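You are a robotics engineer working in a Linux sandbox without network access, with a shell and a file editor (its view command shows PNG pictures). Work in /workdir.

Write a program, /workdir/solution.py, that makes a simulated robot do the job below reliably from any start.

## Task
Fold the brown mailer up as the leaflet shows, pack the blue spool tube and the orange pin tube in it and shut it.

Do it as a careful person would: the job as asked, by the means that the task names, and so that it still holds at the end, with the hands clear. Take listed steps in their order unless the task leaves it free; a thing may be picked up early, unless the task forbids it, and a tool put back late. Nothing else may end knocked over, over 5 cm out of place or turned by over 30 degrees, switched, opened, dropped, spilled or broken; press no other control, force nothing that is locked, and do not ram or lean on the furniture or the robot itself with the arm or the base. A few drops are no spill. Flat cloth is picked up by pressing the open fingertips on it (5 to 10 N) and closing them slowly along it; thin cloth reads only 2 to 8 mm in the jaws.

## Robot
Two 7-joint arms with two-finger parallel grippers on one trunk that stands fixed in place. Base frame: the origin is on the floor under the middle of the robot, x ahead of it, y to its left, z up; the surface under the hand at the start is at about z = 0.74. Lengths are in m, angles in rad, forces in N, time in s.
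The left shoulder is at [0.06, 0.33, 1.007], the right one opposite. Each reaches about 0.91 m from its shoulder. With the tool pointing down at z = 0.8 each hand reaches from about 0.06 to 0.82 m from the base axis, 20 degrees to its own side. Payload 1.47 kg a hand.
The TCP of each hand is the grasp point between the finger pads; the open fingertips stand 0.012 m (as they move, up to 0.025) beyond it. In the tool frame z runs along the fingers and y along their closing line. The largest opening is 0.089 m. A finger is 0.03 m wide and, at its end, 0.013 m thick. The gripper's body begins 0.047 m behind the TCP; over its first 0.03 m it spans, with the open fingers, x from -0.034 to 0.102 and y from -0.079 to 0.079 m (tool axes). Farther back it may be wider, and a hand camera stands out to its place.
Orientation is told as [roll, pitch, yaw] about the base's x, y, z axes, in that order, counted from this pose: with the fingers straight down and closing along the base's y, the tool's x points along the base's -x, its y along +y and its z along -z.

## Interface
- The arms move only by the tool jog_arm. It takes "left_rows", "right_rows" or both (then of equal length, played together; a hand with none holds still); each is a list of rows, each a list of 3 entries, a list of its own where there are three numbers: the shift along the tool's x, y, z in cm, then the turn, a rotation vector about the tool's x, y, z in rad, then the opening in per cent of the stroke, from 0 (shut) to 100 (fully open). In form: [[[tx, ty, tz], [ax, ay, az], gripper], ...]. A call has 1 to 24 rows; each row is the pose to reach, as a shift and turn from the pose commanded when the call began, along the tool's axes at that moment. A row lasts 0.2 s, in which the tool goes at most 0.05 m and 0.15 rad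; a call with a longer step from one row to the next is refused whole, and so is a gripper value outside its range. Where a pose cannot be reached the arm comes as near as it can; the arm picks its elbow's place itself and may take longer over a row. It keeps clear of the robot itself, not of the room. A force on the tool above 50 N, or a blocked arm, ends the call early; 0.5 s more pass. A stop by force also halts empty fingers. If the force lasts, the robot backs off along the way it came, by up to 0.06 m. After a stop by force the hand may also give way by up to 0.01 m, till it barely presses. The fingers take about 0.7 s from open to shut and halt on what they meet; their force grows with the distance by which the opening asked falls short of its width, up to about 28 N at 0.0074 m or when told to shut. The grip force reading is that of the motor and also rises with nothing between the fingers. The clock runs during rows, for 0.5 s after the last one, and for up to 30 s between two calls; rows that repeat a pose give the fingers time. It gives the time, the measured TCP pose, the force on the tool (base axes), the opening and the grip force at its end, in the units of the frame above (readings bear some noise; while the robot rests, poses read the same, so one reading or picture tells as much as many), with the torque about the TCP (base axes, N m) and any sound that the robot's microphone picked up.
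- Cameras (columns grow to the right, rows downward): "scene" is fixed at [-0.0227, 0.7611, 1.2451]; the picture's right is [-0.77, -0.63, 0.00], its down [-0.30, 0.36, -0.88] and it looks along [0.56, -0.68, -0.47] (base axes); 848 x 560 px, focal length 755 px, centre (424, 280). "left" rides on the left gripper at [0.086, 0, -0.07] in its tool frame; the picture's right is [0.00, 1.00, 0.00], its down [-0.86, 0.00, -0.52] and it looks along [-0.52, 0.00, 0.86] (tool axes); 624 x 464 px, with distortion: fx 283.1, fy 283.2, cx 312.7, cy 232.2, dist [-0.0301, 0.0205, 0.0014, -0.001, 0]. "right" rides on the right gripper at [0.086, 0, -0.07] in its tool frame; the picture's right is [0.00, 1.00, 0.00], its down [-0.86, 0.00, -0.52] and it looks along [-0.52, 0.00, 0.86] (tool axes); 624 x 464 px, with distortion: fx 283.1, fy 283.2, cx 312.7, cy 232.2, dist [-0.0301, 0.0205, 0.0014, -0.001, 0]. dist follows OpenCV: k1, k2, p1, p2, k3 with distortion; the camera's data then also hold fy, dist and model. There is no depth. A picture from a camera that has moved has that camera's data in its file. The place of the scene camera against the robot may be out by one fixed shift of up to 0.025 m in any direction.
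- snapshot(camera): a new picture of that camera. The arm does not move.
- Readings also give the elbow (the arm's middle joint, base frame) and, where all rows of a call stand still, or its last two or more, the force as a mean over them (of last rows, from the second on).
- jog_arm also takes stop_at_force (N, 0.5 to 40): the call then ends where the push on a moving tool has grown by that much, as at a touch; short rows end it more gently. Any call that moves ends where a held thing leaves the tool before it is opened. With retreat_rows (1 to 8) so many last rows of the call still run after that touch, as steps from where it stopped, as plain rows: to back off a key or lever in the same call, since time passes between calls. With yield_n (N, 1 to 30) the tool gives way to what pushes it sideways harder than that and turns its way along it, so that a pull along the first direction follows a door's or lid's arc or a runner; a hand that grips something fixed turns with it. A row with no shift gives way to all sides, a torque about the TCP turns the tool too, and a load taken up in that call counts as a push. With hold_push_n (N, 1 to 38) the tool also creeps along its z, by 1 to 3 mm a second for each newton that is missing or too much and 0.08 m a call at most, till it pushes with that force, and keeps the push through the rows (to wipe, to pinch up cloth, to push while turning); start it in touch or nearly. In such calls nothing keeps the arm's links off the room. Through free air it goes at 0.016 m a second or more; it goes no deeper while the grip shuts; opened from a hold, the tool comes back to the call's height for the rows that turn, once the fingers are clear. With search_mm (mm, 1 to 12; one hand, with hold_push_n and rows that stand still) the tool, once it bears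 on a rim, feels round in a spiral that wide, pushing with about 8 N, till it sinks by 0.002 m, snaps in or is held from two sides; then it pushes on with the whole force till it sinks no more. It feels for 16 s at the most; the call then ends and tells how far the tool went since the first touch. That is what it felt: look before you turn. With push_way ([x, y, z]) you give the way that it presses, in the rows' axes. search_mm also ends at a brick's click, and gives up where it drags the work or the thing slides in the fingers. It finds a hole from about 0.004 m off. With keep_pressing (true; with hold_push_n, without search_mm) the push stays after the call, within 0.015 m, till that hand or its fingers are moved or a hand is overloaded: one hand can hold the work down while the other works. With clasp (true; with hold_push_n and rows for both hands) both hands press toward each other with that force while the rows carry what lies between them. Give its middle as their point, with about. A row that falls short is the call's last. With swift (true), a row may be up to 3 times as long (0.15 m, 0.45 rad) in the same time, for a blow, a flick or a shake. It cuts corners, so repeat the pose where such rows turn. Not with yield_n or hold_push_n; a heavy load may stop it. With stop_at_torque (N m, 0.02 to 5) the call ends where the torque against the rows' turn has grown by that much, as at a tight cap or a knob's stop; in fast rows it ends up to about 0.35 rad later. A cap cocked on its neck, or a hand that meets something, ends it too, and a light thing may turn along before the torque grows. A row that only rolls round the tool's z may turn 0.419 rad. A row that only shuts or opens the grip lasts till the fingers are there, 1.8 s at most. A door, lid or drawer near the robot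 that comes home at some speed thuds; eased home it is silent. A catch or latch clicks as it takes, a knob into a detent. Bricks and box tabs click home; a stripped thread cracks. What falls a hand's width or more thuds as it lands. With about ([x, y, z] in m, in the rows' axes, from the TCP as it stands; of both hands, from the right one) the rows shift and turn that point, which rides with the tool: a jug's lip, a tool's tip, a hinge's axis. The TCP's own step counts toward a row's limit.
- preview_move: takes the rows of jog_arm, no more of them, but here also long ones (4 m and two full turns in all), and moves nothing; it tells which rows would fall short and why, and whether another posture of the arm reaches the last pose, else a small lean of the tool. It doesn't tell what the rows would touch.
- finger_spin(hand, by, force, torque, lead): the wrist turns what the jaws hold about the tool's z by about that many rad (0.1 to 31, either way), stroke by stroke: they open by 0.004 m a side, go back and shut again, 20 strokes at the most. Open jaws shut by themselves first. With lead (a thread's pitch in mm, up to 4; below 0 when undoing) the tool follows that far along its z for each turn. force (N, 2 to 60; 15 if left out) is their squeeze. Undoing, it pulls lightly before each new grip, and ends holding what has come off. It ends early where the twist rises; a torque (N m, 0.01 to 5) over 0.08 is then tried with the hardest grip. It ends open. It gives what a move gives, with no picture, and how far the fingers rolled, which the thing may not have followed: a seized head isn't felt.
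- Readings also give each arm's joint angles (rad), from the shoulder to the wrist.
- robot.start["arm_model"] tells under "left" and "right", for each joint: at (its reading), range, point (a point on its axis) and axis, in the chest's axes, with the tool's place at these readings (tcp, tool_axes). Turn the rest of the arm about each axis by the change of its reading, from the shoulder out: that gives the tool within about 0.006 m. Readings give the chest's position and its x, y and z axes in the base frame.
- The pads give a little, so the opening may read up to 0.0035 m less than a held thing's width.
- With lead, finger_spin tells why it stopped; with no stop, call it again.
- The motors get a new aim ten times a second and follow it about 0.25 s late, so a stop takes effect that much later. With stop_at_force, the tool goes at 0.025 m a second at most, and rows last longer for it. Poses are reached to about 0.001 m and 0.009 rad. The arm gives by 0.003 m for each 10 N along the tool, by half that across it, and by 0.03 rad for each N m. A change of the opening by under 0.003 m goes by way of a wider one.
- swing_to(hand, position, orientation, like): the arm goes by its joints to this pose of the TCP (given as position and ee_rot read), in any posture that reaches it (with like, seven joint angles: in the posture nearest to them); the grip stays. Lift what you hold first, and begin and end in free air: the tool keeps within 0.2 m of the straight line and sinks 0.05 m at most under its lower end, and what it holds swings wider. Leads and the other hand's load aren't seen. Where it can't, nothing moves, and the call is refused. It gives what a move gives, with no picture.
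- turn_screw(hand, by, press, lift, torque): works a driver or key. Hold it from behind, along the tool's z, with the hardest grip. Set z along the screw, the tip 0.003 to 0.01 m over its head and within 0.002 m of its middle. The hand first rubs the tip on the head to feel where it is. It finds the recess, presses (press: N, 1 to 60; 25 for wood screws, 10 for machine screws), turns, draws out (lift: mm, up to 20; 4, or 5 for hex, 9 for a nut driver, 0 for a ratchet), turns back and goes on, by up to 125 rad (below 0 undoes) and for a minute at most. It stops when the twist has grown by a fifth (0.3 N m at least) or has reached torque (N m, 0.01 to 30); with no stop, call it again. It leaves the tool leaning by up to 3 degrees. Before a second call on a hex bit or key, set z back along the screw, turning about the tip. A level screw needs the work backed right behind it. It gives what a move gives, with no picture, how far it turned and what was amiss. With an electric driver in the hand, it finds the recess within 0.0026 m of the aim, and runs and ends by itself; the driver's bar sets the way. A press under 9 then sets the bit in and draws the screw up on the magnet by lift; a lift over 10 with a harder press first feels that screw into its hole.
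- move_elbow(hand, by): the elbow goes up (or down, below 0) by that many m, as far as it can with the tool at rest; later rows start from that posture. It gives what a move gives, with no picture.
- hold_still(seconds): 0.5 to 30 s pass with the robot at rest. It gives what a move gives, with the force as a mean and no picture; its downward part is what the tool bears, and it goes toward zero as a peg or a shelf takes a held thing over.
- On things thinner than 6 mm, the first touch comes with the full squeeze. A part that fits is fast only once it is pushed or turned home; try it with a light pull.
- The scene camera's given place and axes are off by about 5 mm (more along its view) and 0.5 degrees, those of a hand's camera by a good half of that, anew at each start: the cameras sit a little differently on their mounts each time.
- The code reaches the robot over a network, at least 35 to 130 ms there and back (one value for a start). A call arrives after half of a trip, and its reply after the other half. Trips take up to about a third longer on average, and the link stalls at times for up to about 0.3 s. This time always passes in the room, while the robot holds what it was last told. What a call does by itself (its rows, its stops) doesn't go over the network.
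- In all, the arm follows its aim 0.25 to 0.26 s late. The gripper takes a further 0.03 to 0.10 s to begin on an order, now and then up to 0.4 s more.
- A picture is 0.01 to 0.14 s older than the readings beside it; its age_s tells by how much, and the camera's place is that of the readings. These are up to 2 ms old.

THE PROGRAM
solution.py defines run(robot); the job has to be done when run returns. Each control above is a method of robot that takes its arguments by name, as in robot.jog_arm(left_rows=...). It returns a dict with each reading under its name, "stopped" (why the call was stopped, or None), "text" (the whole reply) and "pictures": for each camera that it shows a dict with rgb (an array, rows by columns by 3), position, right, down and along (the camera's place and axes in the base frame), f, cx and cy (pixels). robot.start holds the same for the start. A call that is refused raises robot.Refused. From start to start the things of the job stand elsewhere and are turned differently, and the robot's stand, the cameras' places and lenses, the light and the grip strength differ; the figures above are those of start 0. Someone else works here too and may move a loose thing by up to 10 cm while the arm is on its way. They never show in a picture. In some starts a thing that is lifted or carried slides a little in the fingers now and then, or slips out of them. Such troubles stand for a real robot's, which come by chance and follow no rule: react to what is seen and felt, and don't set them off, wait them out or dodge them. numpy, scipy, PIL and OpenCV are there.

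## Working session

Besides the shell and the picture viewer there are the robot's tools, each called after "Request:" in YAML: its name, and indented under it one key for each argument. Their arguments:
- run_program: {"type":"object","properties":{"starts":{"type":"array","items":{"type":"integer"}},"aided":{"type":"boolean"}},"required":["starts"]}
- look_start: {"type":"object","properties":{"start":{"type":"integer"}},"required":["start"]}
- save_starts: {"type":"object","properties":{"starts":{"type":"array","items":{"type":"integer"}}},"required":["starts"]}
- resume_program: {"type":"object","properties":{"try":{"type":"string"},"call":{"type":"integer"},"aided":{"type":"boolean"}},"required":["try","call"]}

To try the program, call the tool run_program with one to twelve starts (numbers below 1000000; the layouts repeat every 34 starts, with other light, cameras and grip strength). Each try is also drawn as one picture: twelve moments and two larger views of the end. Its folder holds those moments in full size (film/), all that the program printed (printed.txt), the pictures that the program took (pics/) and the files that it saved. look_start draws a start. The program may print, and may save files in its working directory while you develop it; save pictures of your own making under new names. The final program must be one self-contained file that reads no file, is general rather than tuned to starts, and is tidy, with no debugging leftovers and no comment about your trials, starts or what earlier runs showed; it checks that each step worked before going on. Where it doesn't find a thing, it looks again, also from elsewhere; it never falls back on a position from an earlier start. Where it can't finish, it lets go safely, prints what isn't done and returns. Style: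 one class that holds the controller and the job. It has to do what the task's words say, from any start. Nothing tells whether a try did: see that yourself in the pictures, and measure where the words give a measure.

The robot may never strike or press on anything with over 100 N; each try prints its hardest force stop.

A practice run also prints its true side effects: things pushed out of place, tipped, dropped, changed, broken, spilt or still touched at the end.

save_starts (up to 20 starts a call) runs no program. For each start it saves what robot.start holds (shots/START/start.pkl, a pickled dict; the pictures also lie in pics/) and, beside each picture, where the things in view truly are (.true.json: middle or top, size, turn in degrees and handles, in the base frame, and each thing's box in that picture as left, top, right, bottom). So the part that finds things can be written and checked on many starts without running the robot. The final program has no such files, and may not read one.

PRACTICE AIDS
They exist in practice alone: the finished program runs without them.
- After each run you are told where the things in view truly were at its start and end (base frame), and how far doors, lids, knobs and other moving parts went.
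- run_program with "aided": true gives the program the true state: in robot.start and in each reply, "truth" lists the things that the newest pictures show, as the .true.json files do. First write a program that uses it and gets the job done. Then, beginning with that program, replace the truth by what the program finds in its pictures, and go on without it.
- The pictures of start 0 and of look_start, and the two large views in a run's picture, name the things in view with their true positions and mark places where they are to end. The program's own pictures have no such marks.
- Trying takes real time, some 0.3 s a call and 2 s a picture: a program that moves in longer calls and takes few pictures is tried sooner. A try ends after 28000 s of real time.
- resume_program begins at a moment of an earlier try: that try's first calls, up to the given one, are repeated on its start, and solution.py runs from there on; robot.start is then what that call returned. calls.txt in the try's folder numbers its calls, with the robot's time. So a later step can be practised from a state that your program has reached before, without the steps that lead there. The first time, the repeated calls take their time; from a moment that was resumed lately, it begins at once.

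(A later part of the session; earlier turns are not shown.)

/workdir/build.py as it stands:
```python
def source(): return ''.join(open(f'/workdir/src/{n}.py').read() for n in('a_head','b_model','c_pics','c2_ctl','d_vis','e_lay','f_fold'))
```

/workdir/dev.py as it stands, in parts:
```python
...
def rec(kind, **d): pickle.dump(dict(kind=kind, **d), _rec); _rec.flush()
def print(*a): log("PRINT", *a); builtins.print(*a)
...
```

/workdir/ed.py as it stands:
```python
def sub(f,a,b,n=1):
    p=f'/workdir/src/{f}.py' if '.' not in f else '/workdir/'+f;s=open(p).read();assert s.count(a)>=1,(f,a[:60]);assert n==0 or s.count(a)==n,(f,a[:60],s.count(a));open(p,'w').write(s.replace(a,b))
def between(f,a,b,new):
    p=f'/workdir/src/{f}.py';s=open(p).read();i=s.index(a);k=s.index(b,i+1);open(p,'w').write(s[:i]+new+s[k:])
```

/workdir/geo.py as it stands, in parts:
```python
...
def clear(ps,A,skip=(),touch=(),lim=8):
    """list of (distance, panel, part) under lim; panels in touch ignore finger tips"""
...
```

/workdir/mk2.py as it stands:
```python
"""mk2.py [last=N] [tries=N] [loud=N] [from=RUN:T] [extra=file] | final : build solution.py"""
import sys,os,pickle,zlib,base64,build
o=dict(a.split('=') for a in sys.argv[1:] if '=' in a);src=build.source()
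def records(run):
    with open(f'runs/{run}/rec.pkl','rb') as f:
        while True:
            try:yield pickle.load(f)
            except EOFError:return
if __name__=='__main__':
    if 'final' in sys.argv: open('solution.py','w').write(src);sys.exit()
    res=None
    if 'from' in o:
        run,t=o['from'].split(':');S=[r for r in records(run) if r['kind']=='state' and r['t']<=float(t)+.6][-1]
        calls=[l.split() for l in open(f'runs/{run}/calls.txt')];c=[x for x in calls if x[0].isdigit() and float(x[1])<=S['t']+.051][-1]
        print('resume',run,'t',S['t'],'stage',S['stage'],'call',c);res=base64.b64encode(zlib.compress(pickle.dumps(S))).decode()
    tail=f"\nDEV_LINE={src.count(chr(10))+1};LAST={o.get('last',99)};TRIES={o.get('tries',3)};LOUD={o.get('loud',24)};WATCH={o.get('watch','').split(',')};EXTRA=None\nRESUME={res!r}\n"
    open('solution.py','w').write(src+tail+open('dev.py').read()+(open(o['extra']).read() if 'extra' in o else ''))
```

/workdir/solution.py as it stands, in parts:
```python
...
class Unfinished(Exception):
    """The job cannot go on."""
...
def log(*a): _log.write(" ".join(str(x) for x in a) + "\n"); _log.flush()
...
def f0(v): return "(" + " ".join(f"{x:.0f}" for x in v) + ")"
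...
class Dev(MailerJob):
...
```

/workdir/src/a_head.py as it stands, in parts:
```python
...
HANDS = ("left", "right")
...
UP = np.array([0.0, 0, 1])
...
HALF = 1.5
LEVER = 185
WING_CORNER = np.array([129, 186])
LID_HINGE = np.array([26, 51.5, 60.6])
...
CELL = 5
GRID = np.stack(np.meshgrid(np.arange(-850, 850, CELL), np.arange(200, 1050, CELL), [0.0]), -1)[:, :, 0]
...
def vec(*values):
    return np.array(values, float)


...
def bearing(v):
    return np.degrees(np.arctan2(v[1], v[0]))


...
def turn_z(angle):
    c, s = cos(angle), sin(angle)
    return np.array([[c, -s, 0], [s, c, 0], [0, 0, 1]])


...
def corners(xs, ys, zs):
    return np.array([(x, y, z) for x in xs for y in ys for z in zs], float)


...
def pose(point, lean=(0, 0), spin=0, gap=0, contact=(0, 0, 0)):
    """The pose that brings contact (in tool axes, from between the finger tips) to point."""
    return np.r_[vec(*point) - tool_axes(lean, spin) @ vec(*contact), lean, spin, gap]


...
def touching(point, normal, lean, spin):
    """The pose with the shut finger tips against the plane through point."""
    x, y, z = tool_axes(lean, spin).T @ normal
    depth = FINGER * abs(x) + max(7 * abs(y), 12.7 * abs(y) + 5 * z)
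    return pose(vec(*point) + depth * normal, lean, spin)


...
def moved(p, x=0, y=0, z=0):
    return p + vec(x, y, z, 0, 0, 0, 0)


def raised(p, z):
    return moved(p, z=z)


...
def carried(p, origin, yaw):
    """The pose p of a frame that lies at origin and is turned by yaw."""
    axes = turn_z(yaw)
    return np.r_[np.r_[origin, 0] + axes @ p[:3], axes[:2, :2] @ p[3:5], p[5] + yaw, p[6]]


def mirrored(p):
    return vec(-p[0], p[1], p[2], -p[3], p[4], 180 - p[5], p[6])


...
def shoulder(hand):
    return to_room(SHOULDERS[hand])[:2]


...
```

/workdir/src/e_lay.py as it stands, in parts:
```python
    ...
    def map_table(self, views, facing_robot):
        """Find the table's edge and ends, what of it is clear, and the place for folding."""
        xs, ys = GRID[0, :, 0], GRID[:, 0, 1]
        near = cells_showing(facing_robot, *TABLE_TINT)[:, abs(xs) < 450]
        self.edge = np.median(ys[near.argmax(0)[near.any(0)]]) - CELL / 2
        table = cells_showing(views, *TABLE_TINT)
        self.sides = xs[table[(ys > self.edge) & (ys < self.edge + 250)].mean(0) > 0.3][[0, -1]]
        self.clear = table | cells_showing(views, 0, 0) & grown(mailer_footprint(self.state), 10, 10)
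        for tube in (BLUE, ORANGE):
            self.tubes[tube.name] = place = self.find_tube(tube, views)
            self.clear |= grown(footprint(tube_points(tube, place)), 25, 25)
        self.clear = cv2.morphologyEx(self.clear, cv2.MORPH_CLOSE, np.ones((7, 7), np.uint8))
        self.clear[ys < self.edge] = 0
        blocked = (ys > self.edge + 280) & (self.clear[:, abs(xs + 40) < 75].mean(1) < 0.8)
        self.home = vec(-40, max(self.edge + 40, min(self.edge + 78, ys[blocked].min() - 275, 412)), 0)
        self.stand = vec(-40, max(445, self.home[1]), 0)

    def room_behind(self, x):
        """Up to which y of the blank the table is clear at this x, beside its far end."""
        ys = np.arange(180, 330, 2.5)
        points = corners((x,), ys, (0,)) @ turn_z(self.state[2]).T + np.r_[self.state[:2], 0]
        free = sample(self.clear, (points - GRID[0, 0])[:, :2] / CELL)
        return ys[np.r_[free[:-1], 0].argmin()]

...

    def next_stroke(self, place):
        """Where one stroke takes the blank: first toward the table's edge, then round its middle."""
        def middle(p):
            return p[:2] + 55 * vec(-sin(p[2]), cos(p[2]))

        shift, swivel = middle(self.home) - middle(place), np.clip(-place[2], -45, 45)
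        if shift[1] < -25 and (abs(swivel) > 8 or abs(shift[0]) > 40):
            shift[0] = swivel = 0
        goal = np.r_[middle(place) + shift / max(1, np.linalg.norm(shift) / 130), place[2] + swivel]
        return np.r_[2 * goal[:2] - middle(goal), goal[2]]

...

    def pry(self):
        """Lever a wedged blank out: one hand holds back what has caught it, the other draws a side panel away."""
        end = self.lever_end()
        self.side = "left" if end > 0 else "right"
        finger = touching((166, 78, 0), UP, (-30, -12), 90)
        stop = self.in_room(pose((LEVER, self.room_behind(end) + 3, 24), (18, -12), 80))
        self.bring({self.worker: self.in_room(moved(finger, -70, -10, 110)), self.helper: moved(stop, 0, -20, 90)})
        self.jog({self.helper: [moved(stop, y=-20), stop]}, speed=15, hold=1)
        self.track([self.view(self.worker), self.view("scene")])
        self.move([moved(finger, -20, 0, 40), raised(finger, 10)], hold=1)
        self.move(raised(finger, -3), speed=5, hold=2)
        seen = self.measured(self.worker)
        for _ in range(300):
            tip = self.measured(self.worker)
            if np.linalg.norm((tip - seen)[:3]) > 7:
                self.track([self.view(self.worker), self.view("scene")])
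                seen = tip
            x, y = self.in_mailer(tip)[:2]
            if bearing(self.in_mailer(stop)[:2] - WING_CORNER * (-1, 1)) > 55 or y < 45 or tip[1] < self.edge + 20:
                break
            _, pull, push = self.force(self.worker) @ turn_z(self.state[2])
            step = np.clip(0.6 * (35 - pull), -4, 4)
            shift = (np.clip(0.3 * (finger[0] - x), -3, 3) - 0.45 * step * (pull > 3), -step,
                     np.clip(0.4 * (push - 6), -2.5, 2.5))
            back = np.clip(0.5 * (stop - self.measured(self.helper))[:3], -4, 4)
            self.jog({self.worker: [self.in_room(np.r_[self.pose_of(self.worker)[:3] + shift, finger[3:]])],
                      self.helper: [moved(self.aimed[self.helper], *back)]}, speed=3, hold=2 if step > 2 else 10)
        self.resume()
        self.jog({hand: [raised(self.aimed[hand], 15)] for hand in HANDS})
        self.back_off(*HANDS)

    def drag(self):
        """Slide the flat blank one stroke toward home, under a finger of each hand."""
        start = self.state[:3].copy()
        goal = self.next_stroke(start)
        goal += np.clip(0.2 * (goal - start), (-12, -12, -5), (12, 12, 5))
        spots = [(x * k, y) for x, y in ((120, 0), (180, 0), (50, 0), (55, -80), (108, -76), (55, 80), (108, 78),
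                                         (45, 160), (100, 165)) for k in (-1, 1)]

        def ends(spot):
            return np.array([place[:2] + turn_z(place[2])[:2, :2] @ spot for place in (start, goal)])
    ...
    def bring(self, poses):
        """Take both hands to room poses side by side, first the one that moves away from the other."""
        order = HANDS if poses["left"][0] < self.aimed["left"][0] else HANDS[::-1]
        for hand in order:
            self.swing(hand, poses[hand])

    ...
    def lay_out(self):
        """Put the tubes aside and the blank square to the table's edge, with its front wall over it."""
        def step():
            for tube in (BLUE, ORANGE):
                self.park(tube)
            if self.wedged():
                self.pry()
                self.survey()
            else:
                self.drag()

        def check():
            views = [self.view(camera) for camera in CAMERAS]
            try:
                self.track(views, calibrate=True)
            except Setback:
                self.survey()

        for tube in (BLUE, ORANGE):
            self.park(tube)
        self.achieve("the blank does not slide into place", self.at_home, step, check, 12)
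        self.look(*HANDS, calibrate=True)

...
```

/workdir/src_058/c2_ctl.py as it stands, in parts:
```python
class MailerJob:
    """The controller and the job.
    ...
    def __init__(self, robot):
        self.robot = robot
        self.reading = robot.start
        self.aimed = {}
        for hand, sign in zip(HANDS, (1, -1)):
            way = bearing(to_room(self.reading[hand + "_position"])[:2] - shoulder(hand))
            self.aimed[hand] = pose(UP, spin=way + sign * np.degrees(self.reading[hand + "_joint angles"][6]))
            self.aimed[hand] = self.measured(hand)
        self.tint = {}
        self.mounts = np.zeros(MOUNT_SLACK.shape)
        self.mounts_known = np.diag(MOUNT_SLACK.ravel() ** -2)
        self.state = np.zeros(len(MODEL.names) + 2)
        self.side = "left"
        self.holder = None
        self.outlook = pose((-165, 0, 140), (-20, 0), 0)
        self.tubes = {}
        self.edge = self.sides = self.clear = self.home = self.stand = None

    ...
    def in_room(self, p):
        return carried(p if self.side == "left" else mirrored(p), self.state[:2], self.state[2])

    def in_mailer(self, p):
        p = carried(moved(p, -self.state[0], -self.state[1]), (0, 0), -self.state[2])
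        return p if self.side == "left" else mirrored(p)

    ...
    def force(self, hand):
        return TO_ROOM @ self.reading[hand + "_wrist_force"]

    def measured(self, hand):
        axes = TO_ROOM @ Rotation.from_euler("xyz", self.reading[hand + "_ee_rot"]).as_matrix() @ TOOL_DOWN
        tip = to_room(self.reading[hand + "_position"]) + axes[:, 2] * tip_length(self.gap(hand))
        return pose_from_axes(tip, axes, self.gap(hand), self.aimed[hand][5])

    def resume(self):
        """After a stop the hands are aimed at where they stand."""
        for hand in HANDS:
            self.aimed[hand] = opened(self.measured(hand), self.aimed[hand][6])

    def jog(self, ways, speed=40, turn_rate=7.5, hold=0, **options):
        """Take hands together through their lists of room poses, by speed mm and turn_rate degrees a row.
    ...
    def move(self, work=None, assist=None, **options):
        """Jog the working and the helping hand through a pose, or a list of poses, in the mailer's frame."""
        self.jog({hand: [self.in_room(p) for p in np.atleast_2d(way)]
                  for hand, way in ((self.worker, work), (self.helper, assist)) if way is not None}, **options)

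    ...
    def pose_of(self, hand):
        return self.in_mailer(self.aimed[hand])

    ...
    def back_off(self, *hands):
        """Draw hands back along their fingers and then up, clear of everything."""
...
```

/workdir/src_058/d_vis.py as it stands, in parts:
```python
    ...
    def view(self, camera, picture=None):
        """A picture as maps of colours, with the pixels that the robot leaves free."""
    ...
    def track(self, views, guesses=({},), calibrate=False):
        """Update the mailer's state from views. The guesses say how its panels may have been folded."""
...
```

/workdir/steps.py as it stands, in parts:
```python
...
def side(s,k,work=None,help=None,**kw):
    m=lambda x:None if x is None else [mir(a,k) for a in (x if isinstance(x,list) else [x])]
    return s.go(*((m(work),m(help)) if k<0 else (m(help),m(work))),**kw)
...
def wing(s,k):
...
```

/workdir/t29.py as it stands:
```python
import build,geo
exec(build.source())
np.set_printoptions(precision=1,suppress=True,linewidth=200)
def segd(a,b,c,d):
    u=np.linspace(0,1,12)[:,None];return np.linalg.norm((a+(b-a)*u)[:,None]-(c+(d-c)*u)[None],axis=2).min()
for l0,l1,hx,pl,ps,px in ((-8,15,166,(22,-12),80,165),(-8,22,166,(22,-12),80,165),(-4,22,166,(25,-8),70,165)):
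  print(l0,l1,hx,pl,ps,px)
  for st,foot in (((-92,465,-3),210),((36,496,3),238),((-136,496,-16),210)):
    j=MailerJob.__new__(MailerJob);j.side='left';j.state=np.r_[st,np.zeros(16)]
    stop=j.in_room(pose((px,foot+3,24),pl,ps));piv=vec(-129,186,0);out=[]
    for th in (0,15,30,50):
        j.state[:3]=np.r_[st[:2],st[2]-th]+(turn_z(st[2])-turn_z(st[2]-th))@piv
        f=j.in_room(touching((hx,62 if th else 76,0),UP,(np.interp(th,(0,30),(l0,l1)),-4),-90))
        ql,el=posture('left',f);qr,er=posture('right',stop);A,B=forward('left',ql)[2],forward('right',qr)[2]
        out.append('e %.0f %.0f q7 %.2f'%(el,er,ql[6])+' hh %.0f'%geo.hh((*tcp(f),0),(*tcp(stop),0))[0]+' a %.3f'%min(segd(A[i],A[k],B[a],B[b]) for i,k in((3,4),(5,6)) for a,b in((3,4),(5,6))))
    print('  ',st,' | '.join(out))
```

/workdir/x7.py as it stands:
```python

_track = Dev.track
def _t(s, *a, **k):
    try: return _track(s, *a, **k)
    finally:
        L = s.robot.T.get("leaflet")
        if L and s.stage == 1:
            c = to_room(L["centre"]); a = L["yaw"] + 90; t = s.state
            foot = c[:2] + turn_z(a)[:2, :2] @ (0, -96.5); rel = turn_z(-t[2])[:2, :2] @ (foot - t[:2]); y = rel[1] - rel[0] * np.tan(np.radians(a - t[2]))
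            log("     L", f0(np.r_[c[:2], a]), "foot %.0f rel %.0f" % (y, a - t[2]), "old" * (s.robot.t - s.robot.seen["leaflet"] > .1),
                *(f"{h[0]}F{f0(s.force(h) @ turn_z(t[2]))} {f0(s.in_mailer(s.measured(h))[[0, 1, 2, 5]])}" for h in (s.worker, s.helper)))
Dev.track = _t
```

```bash
cd /workdir; python3 t29.py; cat src/d_vis.py; cat t27.py
```

```text
-8 15 166 (22, -12) 80 165
   (-92, 465, -3) e 0 0 q7 -2.60 hh 12 a 0.128 | e 0 0 q7 -2.55 hh 104 a 0.183 | e 0 0 q7 -2.45 hh 183 a 0.254 | e 0 0 q7 -2.68 hh 273 a 0.370
   (36, 496, 3) e 0 0 q7 -2.34 hh 38 a 0.139 | e 0 0 q7 -2.40 hh 131 a 0.181 | e 0 0 q7 -2.41 hh 207 a 0.230 | e 0 0 q7 -2.59 hh 290 a 0.336
   (-136, 496, -16) e 0 0 q7 -2.92 hh 12 a 0.134 | e 0 0 q7 -2.87 hh 104 a 0.193 | e 0 0 q7 -2.70 hh 183 a 0.267 | e 8 0 q7 -3.05 hh 273 a 0.386
-8 22 166 (22, -12) 80 165
   (-92, 465, -3) e 0 0 q7 -2.60 hh 12 a 0.128 | e 0 0 q7 -2.47 hh 104 a 0.178 | e 0 0 q7 -2.31 hh 183 a 0.252 | e 0 0 q7 -2.40 hh 272 a 0.371
   (36, 496, 3) e 0 0 q7 -2.34 hh 38 a 0.139 | e 0 0 q7 -2.36 hh 131 a 0.173 | e 0 0 q7 -2.33 hh 209 a 0.214 | e 0 0 q7 -2.42 hh 291 a 0.334
   (-136, 496, -16) e 0 0 q7 -2.92 hh 12 a 0.134 | e 0 0 q7 -2.75 hh 104 a 0.188 | e 0 0 q7 -2.47 hh 183 a 0.265 | e 0 0 q7 -2.56 hh 272 a 0.388
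-4 22 166 (25, -8) 70 165
   (-92, 465, -3) e 0 0 q7 -2.50 hh 20 a 0.135 | e 0 0 q7 -2.43 hh 114 a 0.197 | e 0 0 q7 -2.31 hh 197 a 0.270 | e 0 0 q7 -2.40 hh 290 a 0.388
   (36, 496, 3) e 0 0 q7 -2.29 hh 46 a 0.150 | e 0 0 q7 -2.34 hh 141 a 0.179 | e 0 0 q7 -2.33 hh 223 a 0.220 | e 0 0 q7 -2.42 hh 316 a 0.340
   (-136, 496, -16) e 0 0 q7 -2.80 hh 20 a 0.139 | e 0 0 q7 -2.69 hh 114 a 0.202 | e 0 0 q7 -2.47 hh 197 a 0.283 | e 0 0 q7 -2.56 hh 290 a 0.404

    # Seeing

    def view(self, camera, picture=None):
        """A picture as maps of colours, with the pixels that the robot leaves free."""
        picture = picture or self.robot.snapshot(camera=camera)["pictures"][camera]
        focal, centre = vec(picture["f"], picture.get("fy", picture["f"])), vec(picture["cx"], picture["cy"])
        lens = np.array([[focal[0], 0, centre[0]], [0, focal[1], centre[1]], [0, 0, 1]])
        rgb = cv2.undistort(np.ascontiguousarray(picture["rgb"]), lens, vec(*picture.get("dist", [0] * 5)))
        tint = self.tint.setdefault(camera, card_tint(rgb))
        red, yellow, light = tints(rgb)
        red, yellow = red - tint[0], yellow - tint[1]
        axes = TO_ROOM @ np.array([picture[key] for key in ("right", "down", "along")]).T
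        view = SimpleNamespace(camera=camera, focal=focal, centre=centre, red=red, yellow=yellow, light=light,
                               mount=(to_room(picture["position"]), Rotation.from_matrix(axes).as_matrix()))
        self.aim(view)
        view.warmth = warmth(rgb) - sum(tint)
        view.card = ramp(red, -0.24, -0.04) * ramp(red, 0.3, 0.18)
        view.dark = ramp(cv2.morphologyEx(light, cv2.MORPH_BLACKHAT, np.ones((11, 11))), 0.05, 0.5)
        hidden = np.ones(red.shape, np.uint8)
        hidden[3:-3, 3:-3] = 0
        for shape in self.robot_shapes():
            outline = shadow(view, shape)
            if outline is not None:
                cv2.fillConvexPoly(hidden, outline, 1)
        view.free = 1 - cv2.dilate(hidden, np.ones((7, 7), np.uint8)).astype(np.float32)
        return view

    def aim(self, view):
        """Place a view's camera where it was found to sit on its mount."""
        eye, axes = view.mount
        error = self.mounts[CAMERAS.index(view.camera)]
        view.eye, view.axes = eye + axes @ error[:3], axes @ turn(error[3:])

    def robot_shapes(self):
        ball = np.array([p / np.linalg.norm(p) for p in corners(*[(-1, 0, 1)] * 3) if p.any()])
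        shapes = []
        for hand in HANDS:
            shapes += hand_shapes(self.measured(hand))
            tip, tool, joints, _ = forward(hand, self.reading[hand + "_joint angles"])
            chain = [to_room(p) for p in (SHOULDERS[hand] - 0.3 * UP, *joints[1:5], joints[6], tip - 0.15 * tool[:, 2])]
            for a, b, radius in zip(chain, chain[1:], (85, 85, 80, 75, 70, 52)):
                shapes.append(np.r_[a + radius * ball, b + radius * ball])
        return shapes

    def fit(self, views, state, slack, calibrate=False, reaches=(16, 12, 8, 5, 3, 2, 2)):
        """Fit the mailer's state to the views; slack tells how far each part of it may be off.

        Gives the state, a score of the edges found against those missed, and the share of the
        outline that was found. With calibrate the cameras' mounts are fitted too.
        """
        size = len(state)
        start = np.r_[state, self.mounts.ravel()]
        known = block_diag(np.diag(slack ** -2.0), self.mounts_known + (0 if calibrate else 1e8) * np.eye(self.mounts.size))
        values = start.copy()
        for reach in reaches:
            frames = panel_frames(values[:size])
            matches = [match_edges(view, frames, reach) for view in views]
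            rows = np.concatenate([edge_slopes(view, frames, match) for view, match in zip(views, matches)])
            offset, quality, grain, outline, shaded = (np.concatenate([getattr(match, key) for match in matches])
                                                       for key in ("offset", "quality", "grain", "outline", "shaded"))
            weight = np.where(shaded, 0.1, 0.2) * ramp(quality, 0.15, 0.5) / (0.5 + (0.6 / grain) ** 2)
            step = np.zeros(len(values))
            for _ in range(5):
                misfit = (offset - rows @ step) / (0.4 + 0.25 * reach / grain)
                weighted = rows.T * (weight / (1 + misfit ** 2) ** 2)
                normal = weighted @ rows + known
                step = np.linalg.solve(normal, weighted @ offset - known @ (values - start))
            values += step
            self.mounts = values[size:].reshape(self.mounts.shape).copy()
            for view in views:
                self.aim(view)
        if calibrate:
            self.mounts_known = np.linalg.inv(np.linalg.inv(normal)[size:, size:])
        found = (quality > 0.25) & (abs(offset) < 1.2 + 1.2 / grain)
        return SimpleNamespace(state=values[:size], score=(found - 0.5 + 0.25 * (shaded & ~found)).sum(),
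                               share=found[outline].sum() / (outline.sum() + 5))

    def search(self, views, state, spans, steps):
        """The state, shifted and turned within spans, whose panels best cover card in the views."""
        points = on_panels(panel_frames(np.r_[0, 0, 0, state[3:]]), MODEL.face_panel, MODEL.face)
        maps = [cv2.GaussianBlur((view.card - 0.6) * view.free, (0, 0), 2) for view in views]
        best = state[:3]
        for _ in range(2):
            xs, ys, yaws = (b + np.arange(-(a // s), a // s + 1) * s for b, a, s in zip(best, spans, steps))
            places = corners(xs, ys, (0,))
            scores = np.array([sum(sample(image, project(view, places[:, None] + points @ turn_z(yaw).T)[0]).sum(1)
                                   for view, image in zip(views, maps)) for yaw in yaws])
            i, j = np.unravel_index(scores.argmax(), scores.shape)
            best = np.r_[places[j, :2], yaws[i]]
            spans, steps = vec(*steps) * 1.4, vec(*steps) / 3
        return np.r_[best[:2], wrap(best[2]), state[3:]]

    def track(self, views, guesses=({},), calibrate=False):
        """Update the mailer's state from views. The guesses say how its panels may have been folded."""
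        last = self.state.copy()
        bent = abs(last[3:]) > 6
        bent[self.panel("lid") - 1] |= self.fold("back") > 60
        last[3:] *= bent
        slack = np.r_[10, 10, 4, np.where(bent, 5, 1.5)]
        slack[[self.panel(name) + 2 for name in guesses[0]]] = 20

        def variants(state):
            states = np.tile(state, (len(guesses), 1))
            for variant, guess in zip(states, guesses):
                variant[[self.panel(name) + 2 for name in guess]] = list(guess.values())
            return states

        for lost in (False, True):
            fits = [self.fit(views, self.search(views, state, (130, 130, 40), (26, 26, 13)) if lost else state, slack)
                    for state in variants(last)]
            rough = max(fits, key=lambda fit: fit.score).state
            fits = [self.fit(views, state, slack, reaches=(4, 3, 2, 2)) for state in variants(rough)] + fits
            top = max(fit.score for fit in fits)
            best = next(fit for fit in fits if fit.score > top - 2)
            if best.share > 0.6:
                self.state = (self.fit(views, best.state, slack, True) if calibrate else best).state
                return
        raise Setback("the mailer is not to be seen")

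    def look(self, *hands, guesses=({},), calibrate=False):
        """Find the mailer with these hands' cameras, each from its own side, and from higher up if that fails."""
        for height in (0, 70):
            for hand in hands:
                p = raised(self.outlook, height)
                self.swing(hand, carried(p if hand == "left" else mirrored(p), self.state[:2], self.state[2]))
            views = [self.view(camera) for camera in (*hands, "scene")]
            try:
                self.track(views, guesses, calibrate)
                return views
            except Setback as setback:
                trouble = str(setback)
        raise Unfinished(trouble)

    def tube_in(self, views, tube, perched=False):
        """The place of a tube in the views, or None."""
        blobs = [blob for view in views for blob in tube_blobs(view, tube)
                 if self.sides[0] - 40 < blob.place[0] < self.sides[1] + 40 and self.edge - 60 < blob.place[1] < 1100]
        groups = [[b for b in blobs if np.linalg.norm(b.place - a.place) < 60 + 50 * perched] for a in blobs]
        if not groups:
            return None
        group = max(groups, key=lambda group: sum(min(blob.size, 1) for blob in group))
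        place, misfit = fit_tube(tube, group, panel_frames(self.state), perched)
        return place if misfit < 3 + 2 * perched else None
import sys,pickle,numpy as np,cv2,build
exec(build.source())
from mk2 import records
ims=[]
for run in sys.argv[1:]:
    S=[r for r in records(run) if r['kind']=='state' and r['d'].get('clear') is not None]
    if not S: continue
    d=S[0]['d']; im=np.dstack([d['clear']*120]*3).astype('u1'); im[...,2]+=mailer_footprint(d['state'])*100
    ims.append(cv2.resize(im[::-1],None,fx=2,fy=2,interpolation=0))
cv2.imwrite('view/m.png',np.vstack(ims))
```

```bash
cd /workdir; python3 t27.py 059_start0 059_start14 059_start22; ls runs | awk -F_ '{print $1}' | uniq -c | tail -20
```

```text
      1 040
      1 041
      4 042
      1 043
      6 044
      3 045
      3 046
     12 047
      1 048
      1 049
     12 050
     12 051
      3 052
      3 053
      3 054
     12 055
      1 056
      1 057
     12 058
      4 059
```

View /workdir/view/m.png

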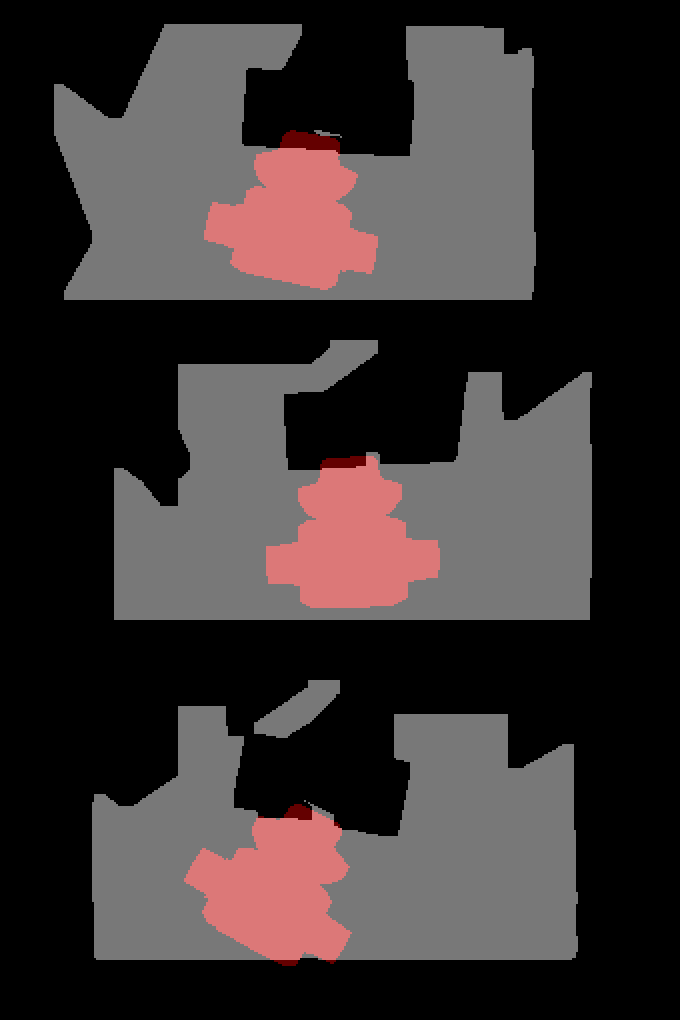

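```bash
cd /workdir; cat > /tmp/e1.py <<'EOF'
from ed import *
between('e_lay','    def room_behind','    def next_stroke','''    def find_foot(self):
        """The ends of the longest straight stretch at which the clear table ends behind the blank."""
        xs, ys = GRID[0, :, 0], GRID[:, 0, 1]
        beyond = ys > self.edge + 250
        points = np.c_[xs, ys[beyond][self.clear[beyond].argmin(0)] - CELL / 2]
        points = points[abs(xs - self.flap_corners(self.state).mean(0)[0]) < 300]
        runs = [points[abs((points - a) @ turn_z(bearing(b - a))[:2, 1]) < CELL] for a, b in zip(points, points[30:])]
        run = max(runs, key=len)
        return np.c_[run[[0, -1], 0], np.polyval(np.polyfit(*run.T, 1), run[[0, -1], 0])]

    @staticmethod
    def flap_corners(place):
        return (corners((-62, 62), (258,), (0,)) @ turn_z(place[2]).T)[:, :2] + place[:2]

    def against_foot(self, points):
        """Points in the room, as how far they lie along the foot from its left end and how far behind it."""
        return (points - self.foot[0]) @ turn_z(bearing(self.foot[1] - self.foot[0]))[:2, :2]

    def wedged(self):
        """Whether the blank's flap runs in under something that stands on the table."""
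        along, depth = self.against_foot(self.flap_corners(self.state)).T
        return ((0 < along) & (along < self.against_foot(self.foot[1])[0]) & (depth > 10)).any()

    def lever(self):
        """The side (1 for the right) on which a wedged blank is levered, and how much of the foot lies on that side."""
        middle = self.against_foot(self.flap_corners(self.state)).mean(0)[0]
        extents = {-1: middle, 1: self.against_foot(self.foot[1])[0] - middle}
        askew = bearing(self.foot[1] - self.foot[0]) - self.state[2]

        def merit(sign):
            spot = self.state[:2] + turn_z(self.state[2])[:2, :2] @ (HOOK * (sign, 1))
            far = np.linalg.norm(spot - shoulder(HANDS[sign < 0]))
            return min(extents[sign], 230) - max(0, far - 720) + 3 * sign * askew

        sign = max(extents, key=merit)
        return sign, extents[sign]

    def levered(self):
        """Where a wedged blank comes free, when it turns about the corner of the other wing."""
        sign = self.lever()[0]
        pivot = np.r_[WING_CORNER * (-sign, 1), 0]
        yaw = bearing(self.foot[1] - self.foot[0]) - FREEING_TURN * sign
        return np.r_[self.state[:2], yaw] + (turn_z(self.state[2]) - turn_z(yaw)) @ pivot

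''')
sub('e_lay',"        self.stand = vec(-40, max(445, self.home[1]), 0)\n","        self.stand = vec(-40, max(445, self.home[1]), 0)\n        self.foot = self.find_foot()\n")
sub('c2_ctl',"self.edge = self.sides = self.clear = self.home","self.edge = self.sides = self.clear = self.foot = self.home")
sub('a_head',"LEVER = 185\n","HOOK = np.array([166, 76])\nFREEING_TURN = 54\n")
between('e_lay','    def pry','    def drag','''    def pry(self):
        """Lever a wedged blank out: one hand holds back what has caught it, the other draws a side panel away."""
        sign, extent = self.lever()
        self.side = HANDS[sign < 0]
        stop = pose((-max(45, extent - 185), 3, 24), (25, -8), 70)
        stop = carried(stop if sign > 0 else mirrored(stop), self.foot[int(sign > 0)], bearing(self.foot[1] - self.foot[0]))

        def turned():
            return bearing(self.in_mailer(stop)[:2] - WING_CORNER * (-1, 1)) - 4

        def finger():
            return touching((*HOOK, 0), UP, (np.interp(turned(), (0, 30), (-4, 20)), -4), -90)

        self.bring({self.worker: self.in_room(moved(finger(), -70, -10, 110)), self.helper: moved(stop, 0, -20, 90)})
        self.jog({self.helper: [moved(stop, y=-20), stop]}, speed=15, hold=1)
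        self.track([self.view(self.worker), self.view("scene")])
        self.move([moved(finger(), -20, 0, 40), raised(finger(), 10)], hold=1)
        self.move(raised(finger(), -3), speed=5, hold=2)
        seen, lost = self.measured(self.worker), 0
        for _ in range(300):
            tip, before = self.measured(self.worker), finger()
            if np.linalg.norm((tip - seen)[:3]) > 7:
                self.track([self.view(self.worker), self.view("scene")])
                seen = tip
            x, y = self.in_mailer(tip)[:2]
            if turned() > FREEING_TURN or y < 48 or tip[1] < self.edge + 20:
                break
            across, pull, push = self.force(self.worker) @ turn_z(self.state[2]) * (sign, 1, 1)
            step = np.clip(0.6 * (35 - pull), -4, 4)
            inward = np.interp(turned(), (14, 22), (0.9, 0.45)) * step * (pull > 3)
            shift = (np.clip(0.3 * across + 0.2 * (HOOK[0] - x), -3, 3) - inward, -step,
                     np.clip(0.4 * (push - 5 - pull / 7), -2.5, 2.5))
            goal = np.r_[(self.pose_of(self.worker) - before + finger())[:3] + shift, finger()[3:]]
            back = np.clip(0.5 * (stop - self.measured(self.helper))[:3], -4, 4)
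            self.jog({self.worker: [self.in_room(goal)], self.helper: [moved(self.aimed[self.helper], *back)]},
                     speed=3, hold=2 if step > 2 else 10)
        self.resume()
        self.jog({hand: [raised(self.aimed[hand], 15)] for hand in HANDS})
        self.back_off(*HANDS)

''')
EOF
PYTHONPATH=. python3 /tmp/e1.py
cat > t28.py <<'EOF'
import sys,pickle,numpy as np,cv2,build,glob,os
exec(build.source())
from mk2 import records
for f in sorted(glob.glob('runs/*/rec.pkl'),key=lambda f:int(f.split('/')[1].split('start')[1])%34):
    run=f.split('/')[1]; lay=int(run.split('start')[1])%34
    if int(run[:3])<47: continue
    try: S=[r for r in records(run) if r['kind']=='state' and r['d'].get('clear') is not None and r['t']<60]
    except Exception as e: continue
    if not S: continue
    d=S[0]['d']; j=MailerJob.__new__(MailerJob); j.__dict__.update(d); p=d['state'][:3]
    j.foot=j.find_foot()
    print(lay,run,p.round(),j.foot.round().ravel(),j.against_foot(j.flap_corners(p)).round().ravel(),*((j.lever(),j.levered().round()) if j.wedged() else ()))
EOF
python3 t28.py
```

```text
0 059_start0 [-124.  453.  -12.] [-245.  685.  170.  654.] [110.  42. 233.  25.] (1, np.float64(244.27812593097156)) [-302.  454.  -58.]
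1 047_start1 [-58. 478. -30.] [-225.  765.  180.  811.] [ 238.  -60.  337. -134.]
1 051_start35 [-58. 480. -30.] [-225.  768.  180.  812.] [ 238.  -60.  338. -134.]
2 047_start2 [-22. 578.  40.] [-365.  988. -120.  987.] [ 129. -253.  224. -173.]
2 055_start104 [-20. 578.  40.] [-380.  967. -150.  969.] [ 145. -232.  241. -153.]
3 047_start3 [ 40. 614. -32.] [-105.  838.  310.  894.] [230.  -2. 326. -81.]
3 055_start105 [ 39. 615. -32.] [-105.  838.  310.  895.] [229.  -2. 324. -81.]
4 047_start4 [-263.  563. -109.] [-315.  833.   85.  833.] [ 317. -294.  276. -412.]
4 055_start106 [-263.  565. -109.] [-315.  833.   40.  832.] [ 316. -293.  276. -410.]
5 055_start107 [-71. 595.  41.] [-325.  833.   55.  832.] [ 37. -85. 130.  -3.]
5 047_start5 [-70. 593.  41.] [-500.  820.   55.  834.] [211. -80. 306.  -0.]
6 055_start108 [-113.  608.   16.] [-275.  875.  115.  913.] [ 27. -39. 149. -17.]
6 047_start6 [-115.  609.   16.] [-280.  877.  110.  915.] [ 31. -40. 152. -17.]
7 047_start7 [ 56. 572. -25.] [-135.  836.  170.  884.] [ 239.  -41.  343. -110.]
7 051_start41 [ 56. 573. -25.] [-135.  836.  165.  882.] [ 240.  -40.  343. -109.]
8 047_start8 [ 94. 561. 115.] [-370.  597. -135.  597.] [ 256. -200.  204.  -88.]
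8 055_start110 [ 95. 561. 115.] [-370.  982. -135.  982.] [ 256. -585.  204. -473.]
9 047_start9 [ 84. 602.  37.] [-110.  926.  225.  938.] [ -16. -155.   85.  -84.]
9 055_start111 [ 83. 602.  37.] [-110.  927.  225.  934.] [ -15. -156.   86.  -83.]
10 047_start10 [-182.  656. -113.] [-240.  907.   45.  881.] [ 346. -264.  308. -382.]
10 055_start112 [-181.  656. -113.] [-240.  907.   40.  881.] [ 346. -263.  309. -381.]
11 047_start11 [183. 569. -17.] [-40. 878. 285. 878.] [241. -44. 359. -81.]
11 055_start113 [183. 571. -17.] [-40. 884. 275. 877.] [241. -43. 360. -77.]
12 055_start114 [ 24. 596. -45.] [-90. 838. 130. 837.] [ 254.  -15.  342. -103.]
12 050_start12 [ 26. 596. -45.] [-90. 838. 135. 836.] [ 256.  -15.  344. -102.]
13 051_start47 [-40. 590. -54.] [-130.  866.  165.  873.] [ 260.  -81.  331. -183.]
13 050_start13 [-39. 589. -54.] [-130.  866.  165.  873.] [ 261.  -80.  332. -182.]
14 059_start14 [ 29. 492.   2.] [-130.  721.  285.  744.] [ 88.  22. 212.  19.] (1, np.float64(265.3077208679439)) [-170.  455.  -51.]
14 053_start14 [ 29. 492.   2.] [-130.  721.  300.  745.] [ 88.  22. 212.  19.] (1, np.float64(280.50765472882154)) [-170.  455.  -51.]
15 055_start117 [-203.  459.  -35.] [-260.  790.  155.  773.] [ 157.  -77.  261. -143.]
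15 047_start15 [-203.  458.  -35.] [-260.  791.  155.  773.] [ 156.  -79.  261. -145.]
16 055_start118 [ -1. 548.  55.] [-330.  789.   85.  781.] [  84. -144.  152.  -41.]
16 050_start16 [ -2. 548.  55.] [-460.  792.   85.  781.] [ 214. -144.  282.  -41.]
17 050_start17 [-143.  519.  -14.] [-320.  764.   90.  820.] [182.  -4. 297. -51.]
18 051_start52 [  5. 524.  79.] [-180.  782.   50.  783.] [ -80. -271.  -57. -150.]
18 050_start18 [  5. 524.  79.] [-180.  783.   50.  782.] [ -79. -272.  -56. -150.]
19 050_start19 [-42. 553. -16.] [-145.  824.  270.  837.] [113. -10. 231. -47.]
20 050_start20 [104. 603.  31.] [-125.  898.  270.  904.] [  43. -105.  151.  -44.]
21 050_start21 [-147.  603.  -31.] [-150.  879.  255.  938.] [  79.  -34.  175. -113.]
22 054_start22 [-167.  484.  -25.] [-265.  728.  115.  655.] [145.  44. 265.  14.] (1, np.float64(182.0650727886594)) [-319.  511.  -65.]
22 059_start22 [-184.  481.  -29.] [-265.  729.  125.  654.] [149.  36. 267.  -3.] (1, np.float64(189.11894800536686)) [-319.  511.  -65.]
22 053_start22 [-167.  484.  -25.] [-270.  728.  115.  655.] [149.  44. 270.  14.] (1, np.float64(182.42349307890848)) [-319.  511.  -65.]
23 051_start57 [-20. 576.  57.] [-455.  943.   60.  915.] [ 200. -267.  263. -160.]
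23 050_start23 [-20. 576.  57.] [-455.  945.   60.  914.] [ 201. -268.  263. -161.]
24 050_start24 [ 60. 544.  -7.] [-150.  889.  265.  881.] [182. -78. 306. -91.]
25 051_start25 [ 13. 515.   9.] [-190.  775.  225.  789.] [100. -19. 223.  -3.]
26 050_start26 [ -3. 616.  -5.] [-170.  922.  240.  930.] [125. -46. 249. -59.]
27 051_start27 [ 39. 461.  -9.] [-220.  802.  160.  824.] [ 232.  -90.  354. -116.]
28 051_start28 [ 58. 528.  23.] [-255.  837.  160.  828.] [156. -93. 268. -41.]
29 050_start29 [-237.  626.  -12.] [-290.  929.  115.  886.] [ 48. -33. 172. -45.]
29 059_start29 [-237.  626.  -12.] [-290.  929.  115.  885.] [ 48. -33. 172. -45.]
30 051_start30 [  4. 531. -50.] [-95. 888. 210. 881.] [ 259. -137.  342. -229.]
31 051_start31 [ 82. 620. -19.] [-105.  916.  305.  895.] [214. -21. 333. -56.]
32 051_start32 [ -6. 605.  55.] [-415.  979. -195.  968.] [ 175. -269.  241. -164.]
33 051_start33 [-15. 605.  -6.] [-215.  934.  190.  886.] [171. -46. 295. -44.]
```

```bash
cd /workdir; cat > /tmp/e1.py <<'EOF'
from ed import *
sub('e_lay',"WING_CORNER * (-1, 1)) - 4","WING_CORNER * (-1, 1))")
sub('e_lay',"(0, 30), (-4, 20)","(5, 34), (-4, 20)")
sub('e_lay',"(14, 22), (0.9, 0.45)","(16, 24), (0.9, 0.45)")
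sub('e_lay',"seen, lost = self.measured(self.worker), 0","seen = self.measured(self.worker)")
sub('e_lay',"if turned() > FREEING_TURN or y < 48 or tip[1] < self.edge + 20:","if turned() > FREEING_TURN or self.sunk() < -20 or y < 48 or tip[1] < self.edge + 15:")
between('e_lay','    def wedged','    def lever(','''    def sunk(self):
        """How far the blank's flap runs in under what stands behind it."""
        along, depth = self.against_foot(self.flap_corners(self.state)).T
        return depth[(0 < along) & (along < self.against_foot(self.foot[1])[0])].max(initial=-100)

    def wedged(self):
        return self.sunk() > 10

''')
EOF
PYTHONPATH=. python3 /tmp/e1.py; sed -i 's/self.achieve("the blank does not slide into place", self.at_home, step, check, 12)/&/' src/e_lay.py; cat >> x7.py <<'EOF'
_pry = Dev.pry
def _p(s):
    s.n = getattr(s, "n", 0) + 1
    if s.n > 2: raise Unfinished("enough")
    log("PRY", s.lever(), f0(s.foot.ravel()), "sunk %.0f" % s.sunk()); _pry(s)
Dev.pry = _p
EOF
python3 mk2.py last=1 extra=x7.py loud=45; python3 -m pyflakes solution.py | head
```

```text
python3.13: No module named pyflakes
```

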